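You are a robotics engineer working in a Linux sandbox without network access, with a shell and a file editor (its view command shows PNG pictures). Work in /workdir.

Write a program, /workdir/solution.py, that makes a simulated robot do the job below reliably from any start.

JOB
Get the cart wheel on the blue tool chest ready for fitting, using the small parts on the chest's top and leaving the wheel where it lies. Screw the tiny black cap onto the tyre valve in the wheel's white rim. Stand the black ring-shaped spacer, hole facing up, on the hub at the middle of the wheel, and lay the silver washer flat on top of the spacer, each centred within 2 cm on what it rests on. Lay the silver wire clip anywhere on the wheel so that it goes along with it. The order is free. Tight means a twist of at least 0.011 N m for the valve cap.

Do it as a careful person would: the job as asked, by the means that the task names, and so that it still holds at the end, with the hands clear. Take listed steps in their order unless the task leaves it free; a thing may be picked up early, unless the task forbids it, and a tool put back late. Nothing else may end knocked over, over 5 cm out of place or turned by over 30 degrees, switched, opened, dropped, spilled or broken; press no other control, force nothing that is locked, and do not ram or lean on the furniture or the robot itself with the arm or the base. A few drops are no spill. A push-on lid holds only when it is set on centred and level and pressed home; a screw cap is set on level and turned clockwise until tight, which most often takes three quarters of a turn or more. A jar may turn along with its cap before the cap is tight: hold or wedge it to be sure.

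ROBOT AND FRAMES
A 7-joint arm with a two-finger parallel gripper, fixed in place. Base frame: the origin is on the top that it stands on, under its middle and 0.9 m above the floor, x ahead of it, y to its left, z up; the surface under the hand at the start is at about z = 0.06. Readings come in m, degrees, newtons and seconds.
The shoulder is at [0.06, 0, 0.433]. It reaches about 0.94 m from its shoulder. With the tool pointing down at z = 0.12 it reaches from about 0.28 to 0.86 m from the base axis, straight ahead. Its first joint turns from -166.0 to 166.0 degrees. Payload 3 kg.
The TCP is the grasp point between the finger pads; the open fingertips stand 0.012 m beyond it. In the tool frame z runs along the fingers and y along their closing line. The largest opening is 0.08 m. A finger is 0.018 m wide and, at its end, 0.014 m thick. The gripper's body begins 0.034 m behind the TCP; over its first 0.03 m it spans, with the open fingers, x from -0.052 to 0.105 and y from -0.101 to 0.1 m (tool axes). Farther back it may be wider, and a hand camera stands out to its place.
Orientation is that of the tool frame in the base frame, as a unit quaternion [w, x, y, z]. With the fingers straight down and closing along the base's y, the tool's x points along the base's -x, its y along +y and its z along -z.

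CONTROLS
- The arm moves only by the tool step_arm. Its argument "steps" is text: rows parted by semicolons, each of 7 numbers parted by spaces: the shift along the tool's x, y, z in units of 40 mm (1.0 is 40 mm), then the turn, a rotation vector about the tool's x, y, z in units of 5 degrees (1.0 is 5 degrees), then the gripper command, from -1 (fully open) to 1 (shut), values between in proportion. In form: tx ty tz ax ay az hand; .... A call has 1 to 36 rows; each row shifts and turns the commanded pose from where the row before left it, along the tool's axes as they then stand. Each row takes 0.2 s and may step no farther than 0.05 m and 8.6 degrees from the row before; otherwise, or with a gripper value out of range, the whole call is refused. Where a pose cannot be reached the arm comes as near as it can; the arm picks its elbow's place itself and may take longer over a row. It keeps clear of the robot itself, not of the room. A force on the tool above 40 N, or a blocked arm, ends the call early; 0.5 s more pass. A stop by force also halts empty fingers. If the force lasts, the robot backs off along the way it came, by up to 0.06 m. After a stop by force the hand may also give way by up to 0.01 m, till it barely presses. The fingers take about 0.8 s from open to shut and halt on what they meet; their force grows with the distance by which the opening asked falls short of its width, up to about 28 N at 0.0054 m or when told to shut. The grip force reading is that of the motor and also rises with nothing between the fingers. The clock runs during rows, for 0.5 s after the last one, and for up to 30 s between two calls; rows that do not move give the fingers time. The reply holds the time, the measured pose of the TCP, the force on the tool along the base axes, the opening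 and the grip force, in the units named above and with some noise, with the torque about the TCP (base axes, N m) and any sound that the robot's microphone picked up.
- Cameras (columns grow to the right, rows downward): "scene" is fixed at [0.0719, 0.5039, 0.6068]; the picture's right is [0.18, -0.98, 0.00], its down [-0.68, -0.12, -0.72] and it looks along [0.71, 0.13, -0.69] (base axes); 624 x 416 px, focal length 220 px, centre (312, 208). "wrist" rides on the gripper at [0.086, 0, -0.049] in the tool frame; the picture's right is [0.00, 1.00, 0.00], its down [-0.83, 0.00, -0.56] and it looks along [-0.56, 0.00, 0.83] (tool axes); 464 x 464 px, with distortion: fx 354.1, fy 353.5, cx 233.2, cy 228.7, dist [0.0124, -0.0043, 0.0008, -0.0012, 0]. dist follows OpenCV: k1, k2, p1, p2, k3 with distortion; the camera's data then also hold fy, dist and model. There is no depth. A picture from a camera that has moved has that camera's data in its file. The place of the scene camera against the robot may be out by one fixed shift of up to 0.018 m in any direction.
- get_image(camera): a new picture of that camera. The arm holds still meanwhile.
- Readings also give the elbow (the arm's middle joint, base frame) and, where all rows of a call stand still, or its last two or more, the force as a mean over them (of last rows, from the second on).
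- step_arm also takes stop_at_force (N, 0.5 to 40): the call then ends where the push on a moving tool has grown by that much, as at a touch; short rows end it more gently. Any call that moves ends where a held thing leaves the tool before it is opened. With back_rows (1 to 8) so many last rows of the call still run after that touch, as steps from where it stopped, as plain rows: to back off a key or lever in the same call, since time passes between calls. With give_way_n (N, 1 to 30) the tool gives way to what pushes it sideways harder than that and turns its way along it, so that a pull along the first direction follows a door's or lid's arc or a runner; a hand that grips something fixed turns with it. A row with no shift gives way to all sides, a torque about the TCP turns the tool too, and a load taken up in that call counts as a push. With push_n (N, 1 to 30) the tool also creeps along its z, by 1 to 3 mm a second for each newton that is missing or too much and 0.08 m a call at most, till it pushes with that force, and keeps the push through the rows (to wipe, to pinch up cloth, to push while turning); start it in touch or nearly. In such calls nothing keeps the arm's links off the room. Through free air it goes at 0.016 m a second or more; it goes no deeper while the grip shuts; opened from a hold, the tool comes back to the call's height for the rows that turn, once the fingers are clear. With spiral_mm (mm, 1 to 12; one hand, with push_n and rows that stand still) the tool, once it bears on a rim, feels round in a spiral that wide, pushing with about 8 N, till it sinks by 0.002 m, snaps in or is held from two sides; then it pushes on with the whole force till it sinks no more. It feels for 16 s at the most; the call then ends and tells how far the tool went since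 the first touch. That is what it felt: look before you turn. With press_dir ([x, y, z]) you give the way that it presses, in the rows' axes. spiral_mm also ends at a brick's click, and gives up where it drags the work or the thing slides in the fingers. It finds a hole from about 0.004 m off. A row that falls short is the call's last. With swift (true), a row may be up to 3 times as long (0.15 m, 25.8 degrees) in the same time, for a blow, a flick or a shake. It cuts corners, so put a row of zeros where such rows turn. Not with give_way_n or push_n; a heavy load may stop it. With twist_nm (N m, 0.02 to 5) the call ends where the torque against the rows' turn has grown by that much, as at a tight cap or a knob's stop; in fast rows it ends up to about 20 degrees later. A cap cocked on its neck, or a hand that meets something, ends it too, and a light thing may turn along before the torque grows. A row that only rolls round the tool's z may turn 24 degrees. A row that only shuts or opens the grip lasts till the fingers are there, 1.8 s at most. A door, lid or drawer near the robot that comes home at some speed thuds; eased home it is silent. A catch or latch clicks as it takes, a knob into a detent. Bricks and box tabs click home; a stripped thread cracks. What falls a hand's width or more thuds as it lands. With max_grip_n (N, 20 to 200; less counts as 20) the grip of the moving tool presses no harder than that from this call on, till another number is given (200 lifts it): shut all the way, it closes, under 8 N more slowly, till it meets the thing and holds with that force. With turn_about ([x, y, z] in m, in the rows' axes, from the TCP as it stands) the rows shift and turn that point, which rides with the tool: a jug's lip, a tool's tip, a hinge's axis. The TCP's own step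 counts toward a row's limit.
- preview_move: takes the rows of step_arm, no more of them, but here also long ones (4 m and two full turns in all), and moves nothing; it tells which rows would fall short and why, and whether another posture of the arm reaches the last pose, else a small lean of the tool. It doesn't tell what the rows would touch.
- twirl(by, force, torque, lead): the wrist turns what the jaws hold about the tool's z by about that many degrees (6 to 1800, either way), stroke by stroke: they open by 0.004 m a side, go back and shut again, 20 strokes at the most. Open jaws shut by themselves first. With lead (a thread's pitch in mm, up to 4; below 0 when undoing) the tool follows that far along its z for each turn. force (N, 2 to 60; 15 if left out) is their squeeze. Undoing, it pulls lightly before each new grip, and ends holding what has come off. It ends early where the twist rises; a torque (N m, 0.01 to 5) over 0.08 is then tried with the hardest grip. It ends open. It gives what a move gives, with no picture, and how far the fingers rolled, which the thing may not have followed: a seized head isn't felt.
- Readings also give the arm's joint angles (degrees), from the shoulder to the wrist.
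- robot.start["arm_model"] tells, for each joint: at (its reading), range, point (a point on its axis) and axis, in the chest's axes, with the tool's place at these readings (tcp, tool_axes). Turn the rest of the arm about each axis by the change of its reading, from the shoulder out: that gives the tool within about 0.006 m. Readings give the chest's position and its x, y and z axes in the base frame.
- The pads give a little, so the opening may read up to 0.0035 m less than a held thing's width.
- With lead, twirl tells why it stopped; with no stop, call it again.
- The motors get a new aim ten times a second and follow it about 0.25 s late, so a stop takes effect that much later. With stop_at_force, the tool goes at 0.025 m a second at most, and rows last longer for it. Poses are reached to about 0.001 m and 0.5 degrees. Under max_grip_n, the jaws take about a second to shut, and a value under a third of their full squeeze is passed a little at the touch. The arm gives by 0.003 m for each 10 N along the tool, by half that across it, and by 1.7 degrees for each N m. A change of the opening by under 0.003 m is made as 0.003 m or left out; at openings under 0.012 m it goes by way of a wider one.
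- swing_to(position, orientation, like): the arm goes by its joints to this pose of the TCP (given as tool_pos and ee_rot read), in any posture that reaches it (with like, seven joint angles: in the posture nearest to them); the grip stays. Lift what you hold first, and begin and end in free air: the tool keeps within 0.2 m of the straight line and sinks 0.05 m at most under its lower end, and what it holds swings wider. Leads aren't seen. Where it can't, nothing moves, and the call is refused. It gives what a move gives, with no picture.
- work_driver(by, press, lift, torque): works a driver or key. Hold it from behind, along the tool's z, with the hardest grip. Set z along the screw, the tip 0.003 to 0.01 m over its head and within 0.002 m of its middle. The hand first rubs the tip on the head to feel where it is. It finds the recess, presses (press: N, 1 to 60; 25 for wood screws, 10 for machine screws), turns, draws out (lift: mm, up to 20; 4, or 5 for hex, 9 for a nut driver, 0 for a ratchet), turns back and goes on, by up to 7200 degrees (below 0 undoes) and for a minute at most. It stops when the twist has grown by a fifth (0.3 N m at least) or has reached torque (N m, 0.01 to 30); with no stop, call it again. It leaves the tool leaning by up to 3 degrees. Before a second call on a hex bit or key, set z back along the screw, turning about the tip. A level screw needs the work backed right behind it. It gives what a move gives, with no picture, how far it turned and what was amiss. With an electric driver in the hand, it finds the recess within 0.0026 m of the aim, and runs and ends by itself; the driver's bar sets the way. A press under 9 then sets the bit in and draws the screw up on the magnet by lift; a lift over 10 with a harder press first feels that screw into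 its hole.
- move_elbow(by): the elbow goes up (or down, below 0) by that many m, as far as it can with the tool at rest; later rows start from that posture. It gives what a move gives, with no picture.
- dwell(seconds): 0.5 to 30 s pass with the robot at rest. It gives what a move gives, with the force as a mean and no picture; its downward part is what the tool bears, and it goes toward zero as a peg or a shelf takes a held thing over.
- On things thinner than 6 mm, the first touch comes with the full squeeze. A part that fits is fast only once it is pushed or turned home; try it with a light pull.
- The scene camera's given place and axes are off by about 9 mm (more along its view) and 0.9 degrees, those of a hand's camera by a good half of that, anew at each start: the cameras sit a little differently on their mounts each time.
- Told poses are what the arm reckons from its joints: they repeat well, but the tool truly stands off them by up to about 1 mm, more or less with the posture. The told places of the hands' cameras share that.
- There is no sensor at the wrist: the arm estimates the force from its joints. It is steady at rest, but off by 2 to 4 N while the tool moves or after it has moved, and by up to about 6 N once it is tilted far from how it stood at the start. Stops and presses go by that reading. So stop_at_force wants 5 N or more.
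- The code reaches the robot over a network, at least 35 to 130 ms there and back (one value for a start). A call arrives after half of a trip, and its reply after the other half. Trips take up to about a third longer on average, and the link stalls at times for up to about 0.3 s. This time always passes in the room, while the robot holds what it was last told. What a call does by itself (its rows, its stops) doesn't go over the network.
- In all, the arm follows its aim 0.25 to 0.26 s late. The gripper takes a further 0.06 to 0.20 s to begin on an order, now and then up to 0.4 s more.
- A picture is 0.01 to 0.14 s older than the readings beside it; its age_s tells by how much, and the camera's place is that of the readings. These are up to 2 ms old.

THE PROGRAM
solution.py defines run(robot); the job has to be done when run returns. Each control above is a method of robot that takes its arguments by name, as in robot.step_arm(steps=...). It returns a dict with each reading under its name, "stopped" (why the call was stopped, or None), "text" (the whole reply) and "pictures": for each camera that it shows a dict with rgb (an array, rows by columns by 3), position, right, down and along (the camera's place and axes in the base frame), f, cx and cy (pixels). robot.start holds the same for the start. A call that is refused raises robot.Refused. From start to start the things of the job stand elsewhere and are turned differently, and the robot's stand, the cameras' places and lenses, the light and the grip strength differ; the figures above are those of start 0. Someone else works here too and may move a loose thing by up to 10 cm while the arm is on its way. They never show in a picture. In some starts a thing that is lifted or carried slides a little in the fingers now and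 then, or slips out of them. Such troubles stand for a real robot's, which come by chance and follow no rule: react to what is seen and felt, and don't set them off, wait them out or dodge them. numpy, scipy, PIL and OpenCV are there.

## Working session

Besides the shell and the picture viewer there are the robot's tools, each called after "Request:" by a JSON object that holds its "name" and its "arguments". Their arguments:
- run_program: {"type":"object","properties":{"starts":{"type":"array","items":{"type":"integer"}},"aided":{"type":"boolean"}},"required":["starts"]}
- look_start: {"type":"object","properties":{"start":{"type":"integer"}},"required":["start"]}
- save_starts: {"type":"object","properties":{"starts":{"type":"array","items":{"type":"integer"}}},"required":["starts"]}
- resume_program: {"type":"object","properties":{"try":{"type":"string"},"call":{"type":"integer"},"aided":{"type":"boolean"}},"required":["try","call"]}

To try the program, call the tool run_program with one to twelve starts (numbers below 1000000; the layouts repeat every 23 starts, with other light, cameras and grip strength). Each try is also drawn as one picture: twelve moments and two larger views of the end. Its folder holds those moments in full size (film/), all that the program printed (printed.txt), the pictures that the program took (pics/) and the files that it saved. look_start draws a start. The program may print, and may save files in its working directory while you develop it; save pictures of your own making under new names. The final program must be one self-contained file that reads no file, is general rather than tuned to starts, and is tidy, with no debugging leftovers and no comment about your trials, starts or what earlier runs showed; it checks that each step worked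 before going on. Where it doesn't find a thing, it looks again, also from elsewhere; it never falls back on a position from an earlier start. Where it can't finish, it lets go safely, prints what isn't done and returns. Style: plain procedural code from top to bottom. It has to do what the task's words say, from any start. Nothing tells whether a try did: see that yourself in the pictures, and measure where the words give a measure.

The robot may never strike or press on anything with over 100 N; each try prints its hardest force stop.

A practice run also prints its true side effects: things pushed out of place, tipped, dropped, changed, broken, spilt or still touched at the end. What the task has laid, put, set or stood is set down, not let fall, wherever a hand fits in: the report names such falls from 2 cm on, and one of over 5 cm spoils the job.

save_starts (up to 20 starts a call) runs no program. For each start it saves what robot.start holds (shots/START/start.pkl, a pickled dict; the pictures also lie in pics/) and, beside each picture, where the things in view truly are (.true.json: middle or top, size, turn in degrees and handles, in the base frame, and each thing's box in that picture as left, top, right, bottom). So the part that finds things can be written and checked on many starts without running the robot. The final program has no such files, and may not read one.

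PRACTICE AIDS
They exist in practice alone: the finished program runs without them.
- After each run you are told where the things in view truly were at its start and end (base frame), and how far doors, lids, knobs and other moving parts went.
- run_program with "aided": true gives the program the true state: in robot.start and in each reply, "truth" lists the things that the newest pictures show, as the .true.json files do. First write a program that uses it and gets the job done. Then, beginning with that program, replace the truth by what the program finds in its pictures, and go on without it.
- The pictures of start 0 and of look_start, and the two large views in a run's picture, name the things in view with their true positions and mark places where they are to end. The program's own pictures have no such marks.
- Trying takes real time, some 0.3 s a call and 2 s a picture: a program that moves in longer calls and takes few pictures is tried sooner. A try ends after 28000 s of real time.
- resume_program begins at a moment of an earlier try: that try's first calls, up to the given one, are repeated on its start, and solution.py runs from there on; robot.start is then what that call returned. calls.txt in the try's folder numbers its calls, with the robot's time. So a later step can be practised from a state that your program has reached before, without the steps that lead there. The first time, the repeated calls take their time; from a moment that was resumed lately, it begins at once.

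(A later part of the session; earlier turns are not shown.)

```bash
cd /workdir && cat dev/p5_job.py dev/dbg.py dev/build.sh
```

```text
# ---------------------------------------------------------------- finding and taking a part

def survey(s, slant, places):
    """Views of places on the chest, given in its own axes; each is taken when it is asked for."""
    centre, along, across = at_height(s['chest'], s['top']), heading(s['chest'][2]), heading(s['chest'][2] + 90)
    return (look_at(s, centre + x * along + y * across, *slant, 0.28) for x, y in places)


def examine(s, wanted, place):
    """Look at a place from four sides; returns the loose part that best explains what is there, with its score."""
    s['opening'], views = 0.08, []
    for turn in (180, 90, 0, -90):
        pose = within_reach(pose_for(CAMERA_AT + 0.17 * CAMERA_ALONG, place, azimuth(place) + turn, -5), 0.015)
        travel(s, pose + max(lift_needed(s, pose, np.vstack(hand_points(0.08)), 0.02, None) + 0.03, 0.0) * RISE)
        views.append(without_parts(look(s) if on_wheel(s, place) else mat_only(s, look(s))[0], s['parts'].values()))
    kinds, levels = set(RADIUS) - s['done'], [0.0]
    if on_wheel(s, place):
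        radial = np.minimum(gap(place, s['wheel']) + np.array([-0.012, 0.0, 0.012]), 0.15)
        kinds, levels = [wanted], np.unique(np.interp(radial, *WHEEL_SHAPE).round(3))
    fitted = [match_edges(views, [trial for z in levels for trial in stances(kind, at_height(place, s['top'] + z))],
                          SEARCH[kind]) for kind in kinds]
    part = max(fitted, key=lambda fit: fit['score'] + 0.1 * (fit['kind'] == wanted))
    if part['kind'] == 'cap' and part['stance'] == 'upright' and hollow_on_top(views, part):
        part['stance'] = 'inverted'
    print('examined', (1000 * (place - s['top'] * UP)).round(), [(f['kind'], round(f['score'], 2)) for f in fitted], part['kind'], part['stance'], (1000 * (middle(part) - 0.06 * UP)).round(1), part['angle'])  # DEBUG
    return dict(part, seen='close up')


def likely_places(s, kind, last):
    """Places where a missing part may be: near where it was last, on the wheel, anywhere on the chest."""
    if last and not on_wheel(s, last['pos']):
        s['opening'] = 0.08
        yield from oddities(s, look_at(s, last['pos'], 180, -10, 0.25), kind)
    yield from changes(s)
    for slant, places in SURVEYS:
        for view in survey(s, slant, places):
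            yield from oddities(s, view, kind)


def locate(s, kind):
    """A part as it is known, searched for if it has not been seen since it was last handled."""
    if kind in s['parts'] and s['parts'][kind]['seen']:
        return s['parts'][kind]
    last, sights = s['parts'].pop(kind, None), []
    for place in likely_places(s, kind, last):
        if all(gap(place, part['pos']) > 0.01 for part in sights):
            sights.append(examine(s, kind, place))
            if sights[-1]['score'] > 0.3:
                s['parts'][sights[-1]['kind']] = sights[-1]
                if kind in s['parts']:
                    break
    sights = [part for part in sights if part['kind'] == kind and part['score'] > 0.17]
    if not sights:
        raise Lost('it was not found')
    part = s['parts'][kind] = max(sights, key=lambda sight: sight['score'])
    if last and last.get('laid') and part['stance'] == 'lying' and gap(part['pos'], last['pos']) < 0.03:
        part.update(laid=True, angle=part['angle'] + 180 * (heading(part['angle']) @ heading(last['angle']) < 0))
    return part


def shift(s, part):
    """Move a part to a clear place on the mat, tipping it over where that helps; False if there is no room to."""
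    turning = [] if part['stance'] == 'upright' else turning_grasps(s, part)
    for grasp in itertools.chain(turning, [plan_grasp(s, part)]):
        place = grasp and free_place(s, grasp)
        if place:
            print('shift', part['kind'], grasp['pose'], grasp['swing'], grasp['point'], grasp['width'], '->', place[1])  # DEBUG
            s['done'].discard(part['kind'])
            grip(s, grasp)
            set_aside(s, *place)
            return True
    return False


def make_room(s, part):
    """Move away the part that keeps the hand from this one, and then this one."""
    for other in list(s['parts'].values()):
        without = dict(s, parts={kind: known for kind, known in s['parts'].items() if known is not other})
        if other is not part and plan_grasp(without, part) and shift(s, other) and shift(s, part):
            raise Failed('another part had to be moved first')
    part['seen'] = None
    raise Lost('there is no room to grip it')


def take(s, kind):
    """Get a part into the fingers, upright and from the mat."""
    for _ in range(8):
        part = locate(s, kind)
        grasp = part['stance'] == 'upright' and not on_wheel(s, part['pos']) and plan_grasp(s, part)
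        if not grasp:
            if not shift(s, part):
                make_room(s, part)
            continue
        if part['seen'] == 'close up':
            return grip(s, grasp)
        s['opening'], part['seen'] = grasp['opening'], None
        travel(s, grasp['pose'] + HOVER * RISE)
        found = parts_on_mat(s, look(s), set(RADIUS) - s['done'])
        s['parts'].update(found)
        fresh = kind in found and plan_grasp(s, found[kind], grasp['pose'][3] - azimuth(grasp['pose']))
        if fresh and gap(fresh['pose'], grasp['pose']) < 0.012:
            return grip(s, fresh)
    raise Failed('it could not be picked up')


# ---------------------------------------------------------------- the job

def wheel_in_place(s, views):
    """Whether the white rim's edge runs where it was measured."""
    edge = [ring(np.zeros(3), RIM_R + aside, 96) for aside in (-0.002, 0.002)]
    held = np.concatenate([contrasts(view, edge, s['wheel'] + RIM_H * UP, 0.25) for view in views])
    print('wheel check', np.sum(held > 0.5), np.sum(held != 0))  # DEBUG
    return np.sum(held > 0.5) >= 0.6 * np.sum(held != 0)


def review(s):
    """Look the wheel over from four sides and note which parts are in their places."""
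    s['opening'] = 0.08
    for _ in range(2):
        s['views'] = [look_at(s, s['wheel'] + HUB_H * UP, turn, -5, 0.22) for turn in (180, 90, 0, -90)]
        if wheel_in_place(s, s['views']):
            break
        measure_wheel(s)
        s['before'] = None
    hub = s['wheel'] + HUB_H * UP
    spacer = match_edges(s['views'], stances('spacer', hub)[:1], 0.015)
    washer = match_edges(s['views'], stances('washer', hub + HEIGHT['spacer'] * UP), 0.015)
    stacked = washer['score'] > max(spacer['score'], 0.35)
    s['capped'] = not brass_shows(s, s['views'])
    placed = {'cap'} if s['capped'] and s['tight'] else set()
    for part, there in ((spacer, stacked or spacer['score'] > 0.35), (washer, stacked)):
        if there:
            s['parts'][part['kind']] = dict(part, seen=None)
            placed.add(part['kind'])
    if 'clip' in s['done']:
        placed.add('clip')
    if placed - s['done'] or not s['before']:
        s['before'] = s['views']
    s['done'] = placed
    print('review', placed, s['capped'], 'spacer %.2f' % spacer['score'], spacer['pos'] - hub, 'washer %.2f' % washer['score'], washer['pos'] - hub)  # DEBUG


def bring_to_wheel(s, places):
    """Rest the held part at the first of these (point, yaw) that the hand fits at."""
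    grasp = s['held']
    for point, yaw in places:
        pose = pose_for(grasp['point'], middle(dict(grasp['part'], pos=point)), yaw, grasp['pose'][4])
        if fits(s, pose + 0.003 * RISE, grasp['width'], 0.001, grasp['part']['kind']):
            carry(s, pose)
            if not wheel_in_place(s, [look(s)]):
                raise Failed('the wheel has moved')
            return lower(s, pose, 0.008)
    raise Failed('there is no room for the hand at the wheel')


def any_yaw(s, point):
    """The point with all yaws, those nearest to the present one first."""
    return [(point, s['held']['pose'][3] + turn) for turn in sorted(range(-180, 181, 15), key=abs)]


def screw_cap(s):
    """Seat the cap on the valve and turn it tight."""
    if s['capped']:
        grasp = plan_grasp(s, stances('cap', valve_tip(s))[0])
        if not grasp:
            raise Lost('there is no room to grip it')
        grip(s, grasp)
    else:
        take(s, 'cap')
        s['rolled'] = 0.0
        bring_to_wheel(s, any_yaw(s, valve_tip(s)))
    felt = send_rows(s, [[0.0] * 6] * 10, push_n=5, spiral_mm=4, press_dir=list(tool_frame(s)[1].T @ -UP))['stopped']
    s['aim'] = None
    sunk = valve_tip(s)[2] - on_hand(hand_pose(s), s['held']['point'])[2] + HEIGHT['cap'] / 2
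    note(s, 'spiral %.4f %s' % (sunk, on_hand(hand_pose(s), s['held']['point']) - valve_tip(s)))  # DEBUG
    check_hold(s)
    if sunk > 0.01 or (sunk < 0.0025 and 'sank' not in str(felt)):
        raise Failed('it did not go onto the valve')
    set_opening(s, 0.018)
    s['held'], stops = None, 0
    for _ in range(10):
        go(s, np.r_[valve_tip(s) + 0.0115 * UP, hand_pose(s)[3], 0.0], step=0.002)
        reading = command(s, 'twirl', by=360, force=10, torque=0.03, lead=0.8)
        s['aim'] = None
        s['rolled'] += reading['fingers rolled']
        note(s, 'twirl %s' % reading.get('fingers rolled'))  # DEBUG
        stops = stops + 1 if 'twist' in str(reading['stopped']) else 0
        if stops > 1 and reading['fingers rolled'] < 60:
            break
    back_off(s)
    s['tight'] = stops > 1 and s['rolled'] > 270
    if not s['tight']:
        raise Failed('it did not screw down')
    s['parts'].pop('cap', None)


def stand_spacer(s):
    take(s, 'spacer')
    bring_to_wheel(s, any_yaw(s, s['wheel'] + HUB_H * UP))
    let_go(s)


def lay_washer(s):
    take(s, 'washer')
    bring_to_wheel(s, any_yaw(s, s['parts']['spacer']['pos'] + HEIGHT['spacer'] * UP))
    let_go(s)


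def lay_clip(s):
    """Lay the clip along the tyre's crest, on the side that it comes from, unless it lies on the wheel already."""
    if not on_wheel(s, locate(s, 'clip')['pos']):
        take(s, 'clip')
        part, yaw = s['held']['part'], s['held']['pose'][3]
        sides = bearing(part['pos'] - s['wheel']) + np.array([0, 30, -30, 60, -60])
        bring_to_wheel(s, [(s['wheel'] + CREST_R * heading(side) + TYRE_H * UP, turned) for side in sides for turned in
                           sorted(yaws_along(side + 90 + yaw - part['angle'], s['wheel']), key=lambda y: abs(y - yaw))])
        place = on_hand(hand_pose(s), s['held']['point'])
        let_go(s)
        if examine(s, 'clip', place)['score'] < 0.25:
            raise Failed('it is not seen where it was laid')
    s['done'].add('clip')


STEPS = {'cap': screw_cap, 'spacer': stand_spacer, 'washer': lay_washer, 'clip': lay_clip}


def survey_chest(s):
    """Find the wheel, the chest's edges and the small parts."""
    views = measure_wheel(s)
    s['chest'] = fit_chest(s, [s['scene']] + views)[0]
    views = list(survey(s, *SURVEYS[0]))
    s['chest'] = fit_chest(s, views, s['chest'])[0]
    sights = [part for view in views for part in parts_on_mat(s, view, RADIUS).values()]
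    s['parts'] = {part['kind']: part for part in sorted(sights, key=lambda part: part['score'])}


def do_steps(s):
    """Work through the steps, looking at the wheel after each try at one."""
    tries_left = dict.fromkeys(STEPS, 12)
    while True:
        review(s)
        todo = [kind for kind in STEPS if kind not in s['done'] and tries_left[kind] > 0
                and (kind != 'washer' or 'spacer' in s['done'])]
        if not todo:
            return
        kind = todo[0]
        tries_left[kind] -= 1
        try:
            STEPS[kind](s)
        except (Failed, s['robot'].Refused) as failure:
            note(s, 'FAILED %s %s' % (kind, failure))  # DEBUG
            s['trouble'][kind] = failure
            tries_left[kind] -= 4 * isinstance(failure, Lost)
            free_hand(s)


def run(robot):
    s = {'robot': robot, 'reading': robot.start, 'aim': None, 'opening': 0.08, 'mount': np.zeros(6),
         'top': NOMINAL_TOP, 'parts': {}, 'done': set(), 'trouble': {}, 'blocked': [], 'held': None,
         'before': None, 'capped': False, 'tight': False, 'rolled': 0.0}
    try:
        survey_chest(s)
        do_steps(s)
    except (Failed, robot.Refused) as failure:
        print('Stopped:', failure)
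    for kind in STEPS:
        if kind not in s['done']:
            print('Not done: the %s is not in its place (%s).' % (kind, s['trouble'].get(kind, 'not tried')))


import pickle, sys, traceback, copy
np.set_printoptions(precision=4, suppress=True, linewidth=200)
LOG = []
SHORT = {'valve cap': 'cap', 'wheel spacer': 'spacer', 'axle washer': 'washer', 'axle clip': 'clip', 'cart wheel': 'wheel'}
_look = look
def look(s, tag=None):
    r = s['robot'].get_image(camera='wrist')
    class One:
        def get_image(self, camera): return r
    view = _look(dict(s, robot=One()))
    f = sys._getframe(1)
    while f.f_code.co_name in ('look_at', '<listcomp>', '<genexpr>'): f = f.f_back
    LOG.append(dict(tag=tag or f.f_code.co_name, pic=r['pictures']['wrist'], truth=r.get('truth', []),
                    reading={k: v for k, v in s['reading'].items() if k not in ('pictures', 'truth')},
                    state={k: copy.deepcopy(v) for k, v in s.items() if k not in ('robot', 'reading', 'scene', 'views', 'before', 'trouble')}))
    line = 'LOOK %d %s t=%.0f' % (len(LOG) - 1, LOG[-1]['tag'], s['reading']['time_s'])
    if s.get('held'):
        for t in r.get('truth', []):
            if SHORT.get(t['name']) == s['held']['part']['kind']:
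                pos, axes = tool_frame(s)
                line += ' inhand %s want %s tilt %s' % ((1000 * axes.T @ (np.array(t['centre']) - pos)).round(1), (1000*s['held']['point']).round(1), t.get('tilt'))
    if LOG[-1]['tag'] in ('examine', 'review') and (len(LOG) < 2 or LOG[-2]['tag'] != LOG[-1]['tag'] or len(LOG) % 4 == 0 and LOG[-1]['tag'] == 'examine'):
        line = line.replace('LOOK', 'SEEN') + ''.join(' %s%s/%d/%d' % (SHORT[t['name']], (1000 * (np.array(t['centre']) - [0, 0, 0.06])).round().astype(int), t['tilt'], t['yaw']) for t in r.get('truth', []) if SHORT.get(t['name']) in RADIUS)
    print(line)
    return view
_print = print
def print(*a):
    if str(a[0]).startswith(('Not done', 'Stopped')): _print(*a)
    _print(*a, file=open('dbg.txt', 'a'))
def short(t): return t and t.split(';')[0].replace('the force on the tool changed by as much as was asked', 'touch').replace('stopped in ', '')[:70]
def note(s, text):
    r = s['reading']
    print('%6.1f %s | pos %s ang %s w %.4f F %s stop %s' % (r['time_s'], text, np.array(r['tool_pos']), np.round(hand_pose(s)[3:]), r['gripper_width'], np.array(r['ft_force']), short(r.get('stopped'))))
_command = command
def command(s, name, **arguments):
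    r = _command(s, name, **arguments)
    extra = {k: v for k, v in r.items() if k not in s['robot'].start and k not in ('stopped', 'text', 'pictures', 'truth')}
    if r['stopped'] or 'heard' in extra: print('  %.1f %s STOP %s %s' % (r['time_s'], name, short(r['stopped']), {k: v for k, v in extra.items() if k in ('heard', 'fingers rolled') or 'went' in k}))
    return r
_run = run
def run(robot):
    try:
        _run(robot)
    except Exception:
        print(traceback.format_exc()); _print('EXCEPTION', traceback.format_exc().splitlines()[-1])
    finally:
        pickle.dump(LOG, open('log.pkl', 'wb'))
#!/bin/sh
# build.sh dbg|final
cd /workdir
if [ "$1" = final ]; then cat dev/p1_core.py dev/p2_wheel.py dev/p3_parts.py dev/p4_plan.py dev/p5_job.py | grep -v '# DEBUG' > solution.py
else cat dev/p1_core.py dev/p2_wheel.py dev/p3_parts.py dev/p4_plan.py dev/p5_job.py dev/dbg.py $2 > solution.py; fi
python -m py_compile solution.py && rm -rf __pycache__ && wc -l solution.py
```

Request:
{"name": "run_program", "arguments": {"starts": [71,68,52,55,59,61,63,64], "aided": true}}

```text
start 71: the program ran to its end; ended at 825 s after 339 calls; force stops 0; side effects: spacer tipped; picture: runs/024_start71/film.png
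truly, at the start (base frame, m): cart wheel middle [0.438, 0.354, 0.103], turned 135.0 degrees; wheel spacer middle [0.523, 0.711, 0.071], turned 43.0 degrees; axle washer middle [0.677, 0.591, 0.061], turned 53.0 degrees; axle clip middle [0.671, 0.441, 0.061], turned 135.0 degrees
truly, at the end (base frame, m): cart wheel middle [0.438, 0.354, 0.103], turned 135.0 degrees; wheel spacer middle [0.438, 0.353, 0.154], turned -26.0 degrees; axle washer middle [0.437, 0.353, 0.166], turned 28.0 degrees; axle clip middle [0.537, 0.418, 0.146], turned -149.0 degrees; valve cap middle [0.401, 0.39, 0.132], turned 56.0 degrees; top tool chest drawer middle [0.432, 0.488, -0.03], slid to 0.0 (shut 0.0, open 0.375); second tool chest drawer middle [0.432, 0.488, -0.126], slid to 0.0 (shut 0.0, open 0.375)
truly, parts that move: top tool chest drawer slides from 0 (shut) to 375 (open) mm: 0 at the start, 0 to 0 on the way, 0 at the end; second tool chest drawer slides from 0 (shut) to 375 (open) mm: 0 at the start, 0 to 0 on the way, 0 at the end; third tool chest drawer slides from 0 (shut) to 375 (open) mm: 0 at the start, 0 to 0 on the way, 0 at the end; fourth tool chest drawer slides from 0 (shut) to 375 (open) mm: 0 at the start, 0 to 0 on the way, 0 at the end

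start 68: the program ran to its end; ended at 825 s after 329 calls; force stops 0; side effects: spacer tipped; picture: runs/024_start68/film.png
truly, at the start (base frame, m): cart wheel middle [0.474, 0.318, 0.103], turned 135.0 degrees; wheel spacer middle [0.697, 0.569, 0.071], turned -68.0 degrees; axle washer middle [0.684, 0.51, 0.061], turned 88.0 degrees; axle clip middle [0.707, 0.405, 0.061], turned 135.0 degrees
truly, at the end (base frame, m): cart wheel middle [0.474, 0.318, 0.103], turned 135.0 degrees; wheel spacer middle [0.474, 0.318, 0.154], turned 81.0 degrees; axle washer middle [0.474, 0.319, 0.166], turned 107.0 degrees; axle clip middle [0.589, 0.356, 0.146], turned 20.0 degrees; valve cap middle [0.437, 0.355, 0.132], turned -28.0 degrees; top tool chest drawer middle [0.467, 0.452, -0.03], slid to 0.0 (shut 0.0, open 0.375); second tool chest drawer middle [0.467, 0.452, -0.126], slid to 0.0 (shut 0.0, open 0.375)
truly, parts that move: top tool chest drawer slides from 0 (shut) to 375 (open) mm: 0 at the start, 0 to 0 on the way, 0 at the end; second tool chest drawer slides from 0 (shut) to 375 (open) mm: 0 at the start, 0 to 0 on the way, 0 at the end; third tool chest drawer slides from 0 (shut) to 375 (open) mm: 0 at the start, 0 to 0 on the way, 0 at the end; fourth tool chest drawer slides from 0 (shut) to 375 (open) mm: 0 at the start, 0 to 0 on the way, 0 at the end

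start 52: the program ran to its end; ended at 1155 s after 458 calls; force stops 0; side effects: spacer tipped; picture: runs/024_start52/film.png
truly, at the start (base frame, m): cart wheel middle [0.405, 0.313, 0.103], turned -24.0 degrees; wheel spacer middle [0.568, 0.562, 0.071], turned -101.0 degrees; axle washer middle [0.628, 0.478, 0.061], turned 15.0 degrees; axle clip middle [0.707, 0.405, 0.061], turned 135.0 degrees; valve cap middle [0.509, 0.566, 0.066], turned 135.0 degrees; top tool chest drawer middle [0.467, 0.452, -0.03], slid to 0.0 (shut 0.0, open 0.375)
truly, at the end (base frame, m): cart wheel middle [0.405, 0.313, 0.103], turned -24.0 degrees; wheel spacer middle [0.405, 0.313, 0.154], turned -70.0 degrees; axle washer middle [0.405, 0.313, 0.166], turned 18.0 degrees; axle clip middle [0.523, 0.345, 0.146], turned 17.0 degrees; valve cap middle [0.453, 0.292, 0.132], turned -117.0 degrees; top tool chest drawer middle [0.467, 0.452, -0.03], slid to 0.0 (shut 0.0, open 0.375); second tool chest drawer middle [0.467, 0.452, -0.126], slid to 0.0 (shut 0.0, open 0.375)
truly, parts that move: top tool chest drawer slides from 0 (shut) to 375 (open) mm: 0 at the start, 0 to 0 on the way, 0 at the end; second tool chest drawer slides from 0 (shut) to 375 (open) mm: 0 at the start, 0 to 0 on the way, 0 at the end; third tool chest drawer slides from 0 (shut) to 375 (open) mm: 0 at the start, 0 to 0 on the way, 0 at the end; fourth tool chest drawer slides from 0 (shut) to 375 (open) mm: 0 at the start, 0 to 0 on the way, 0 at the end

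start 55: the program ran to its end; ended at 888 s after 337 calls; force stops 0; side effects: axle washer was dropped, not set down; picture: runs/024_start55/film.png
truly, at the start (base frame, m): cart wheel middle [0.45, 0.26, 0.103], turned -88.0 degrees; wheel spacer middle [0.514, 0.612, 0.071], turned 166.0 degrees; axle washer middle [0.588, 0.507, 0.061], turned -27.0 degrees; axle clip middle [0.707, 0.405, 0.061], turned 135.0 degrees
truly, at the end (base frame, m): cart wheel middle [0.449, 0.26, 0.103], turned -88.0 degrees; wheel spacer middle [0.449, 0.259, 0.154], turned -50.0 degrees; axle clip middle [0.558, 0.315, 0.146], turned 29.0 degrees; valve cap middle [0.451, 0.208, 0.132], turned 112.0 degrees; top tool chest drawer middle [0.467, 0.452, -0.03], slid to 0.0 (shut 0.0, open 0.375); second tool chest drawer middle [0.467, 0.452, -0.126], slid to 0.0 (shut 0.0, open 0.375)
truly, parts that move: top tool chest drawer slides from 0 (shut) to 375 (open) mm: 0 at the start, 0 to 0 on the way, 0 at the end; second tool chest drawer slides from 0 (shut) to 375 (open) mm: 0 at the start, 0 to 0 on the way, 0 at the end; third tool chest drawer slides from 0 (shut) to 375 (open) mm: 0 at the start, 0 to 0 on the way, 0 at the end; fourth tool chest drawer slides from 0 (shut) to 375 (open) mm: 0 at the start, 0 to 0 on the way, 0 at the end
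Not done: the washer is not in its place (there is no room to grip it).

start 59: the program ran to its end; ended at 964 s after 364 calls; force stops 0; side effects: axle washer was dropped, not set down; picture: runs/024_start59/film.png
truly, at the start (base frame, m): cart wheel middle [0.451, -0.155, 0.103], turned -14.0 degrees; wheel spacer middle [0.723, -0.031, 0.071], turned 98.0 degrees; axle washer middle [0.753, -0.085, 0.061], turned -126.0 degrees; valve cap middle [0.71, 0.04, 0.066], turned 90.0 degrees
truly, at the end (base frame, m): cart wheel middle [0.451, -0.155, 0.103], turned -14.0 degrees; wheel spacer middle [0.451, -0.155, 0.154], turned 102.0 degrees; axle clip middle [0.57, -0.183, 0.146], turned -12.0 degrees; valve cap middle [0.501, -0.167, 0.132], turned 89.0 degrees; top tool chest drawer middle [0.6, -0.01, -0.03], slid to 0.0 (shut 0.0, open 0.375); second tool chest drawer middle [0.6, -0.01, -0.126], slid to 0.0 (shut 0.0, open 0.375)
truly, parts that move: top tool chest drawer slides from 0 (shut) to 375 (open) mm: 0 at the start, 0 to 0 on the way, 0 at the end; second tool chest drawer slides from 0 (shut) to 375 (open) mm: 0 at the start, 0 to 0 on the way, 0 at the end; third tool chest drawer slides from 0 (shut) to 375 (open) mm: 0 at the start, 0 to 0 on the way, 0 at the end; fourth tool chest drawer slides from 0 (shut) to 375 (open) mm: 0 at the start, 0 to 0 on the way, 0 at the end
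Not done: the washer is not in its place (there is no room to grip it).

start 61: the program ran to its end; ended at 1132 s after 467 calls; force stops 1, the hardest at 40 N; side effects: spacer tipped; picture: runs/024_start61/film.png
truly, at the start (base frame, m): cart wheel middle [0.439, -0.176, 0.103], turned 85.0 degrees; wheel spacer middle [0.732, -0.076, 0.071], turned -90.0 degrees; axle washer middle [0.778, -0.234, 0.061], turned -177.0 degrees; axle clip middle [0.736, -0.213, 0.061], turned 90.0 degrees; valve cap middle [0.71, 0.04, 0.066], turned 90.0 degrees; top tool chest drawer middle [0.6, -0.01, -0.03], slid to 0.0 (shut 0.0, open 0.375)
truly, at the end (base frame, m): cart wheel middle [0.437, -0.177, 0.103], turned 85.0 degrees; wheel spacer middle [0.439, -0.176, 0.154], turned 179.0 degrees; axle washer middle [0.44, -0.176, 0.166], turned -180.0 degrees; axle clip middle [0.559, -0.194, 0.146], turned -7.0 degrees; valve cap middle [0.442, -0.125, 0.132], turned 154.0 degrees; top tool chest drawer middle [0.6, -0.01, -0.03], slid to 0.0 (shut 0.0, open 0.375)
truly, parts that move: top tool chest drawer slides from 0 (shut) to 375 (open) mm: 0 at the start, 0 to 0 on the way, 0 at the end; second tool chest drawer slides from 0 (shut) to 375 (open) mm: 0 at the start, 0 to 0 on the way, 0 at the end; third tool chest drawer slides from 0 (shut) to 375 (open) mm: 0 at the start, 0 to 0 on the way, 0 at the end; fourth tool chest drawer slides from 0 (shut) to 375 (open) mm: 0 at the start, 0 to 0 on the way, 0 at the end

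start 63: the program ran to its end; ended at 1484 s after 624 calls; force stops 0; side effects: none; picture: runs/024_start63/film.png
truly, at the start (base frame, m): cart wheel middle [0.448, -0.127, 0.103], turned -37.0 degrees; wheel spacer middle [0.714, -0.042, 0.071], turned 33.0 degrees; axle washer middle [0.726, -0.154, 0.061], turned 65.0 degrees; axle clip middle [0.736, -0.213, 0.061], turned 90.0 degrees
truly, at the end (base frame, m): cart wheel middle [0.448, -0.127, 0.103], turned -37.0 degrees; wheel spacer middle [0.448, -0.127, 0.154], turned 35.0 degrees; axle washer middle [0.446, -0.127, 0.166], turned 52.0 degrees; axle clip middle [0.563, -0.166, 0.146], turned -17.0 degrees; valve cap middle [0.49, -0.158, 0.132], turned 50.0 degrees; top tool chest drawer middle [0.6, -0.01, -0.03], slid to 0.0 (shut 0.0, open 0.375); second tool chest drawer middle [0.6, -0.01, -0.126], slid to 0.0 (shut 0.0, open 0.375)
truly, parts that move: top tool chest drawer slides from 0 (shut) to 375 (open) mm: 0 at the start, 0 to 0 on the way, 0 at the end; second tool chest drawer slides from 0 (shut) to 375 (open) mm: 0 at the start, 0 to 0 on the way, 0 at the end; third tool chest drawer slides from 0 (shut) to 375 (open) mm: 0 at the start, 0 to 0 on the way, 0 at the end; fourth tool chest drawer slides from 0 (shut) to 375 (open) mm: 0 at the start, 0 to 0 on the way, 0 at the end

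start 64: the program ran to its end; ended at 933 s after 395 calls; force stops 0; side effects: none; picture: runs/024_start64/film.png
truly, at the start (base frame, m): cart wheel middle [0.447, -0.016, 0.103], turned 96.0 degrees; wheel spacer middle [0.782, 0.003, 0.071], turned -145.0 degrees; axle washer middle [0.708, -0.029, 0.061], turned -44.0 degrees; axle clip middle [0.736, -0.163, 0.061], turned 90.0 degrees
truly, at the end (base frame, m): cart wheel middle [0.446, -0.016, 0.103], turned 96.0 degrees; wheel spacer middle [0.447, -0.015, 0.154], turned -150.0 degrees; axle washer middle [0.448, -0.016, 0.166], turned -72.0 degrees; axle clip middle [0.553, -0.076, 0.146], turned -27.0 degrees; valve cap middle [0.441, 0.036, 0.132], turned -87.0 degrees; top tool chest drawer middle [0.6, 0.04, -0.03], slid to 0.0 (shut 0.0, open 0.375); second tool chest drawer middle [0.6, 0.04, -0.126], slid to 0.0 (shut 0.0, open 0.375)
truly, parts that move: top tool chest drawer slides from 0 (shut) to 375 (open) mm: 0 at the start, 0 to 0 on the way, 0 at the end; second tool chest drawer slides from 0 (shut) to 375 (open) mm: 0 at the start, 0 to 0 on the way, 0 at the end; third tool chest drawer slides from 0 (shut) to 375 (open) mm: 0 at the start, 0 to 0 on the way, 0 at the end; fourth tool chest drawer slides from 0 (shut) to 375 (open) mm: 0 at the start, 0 to 0 on the way, 0 at the end
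```

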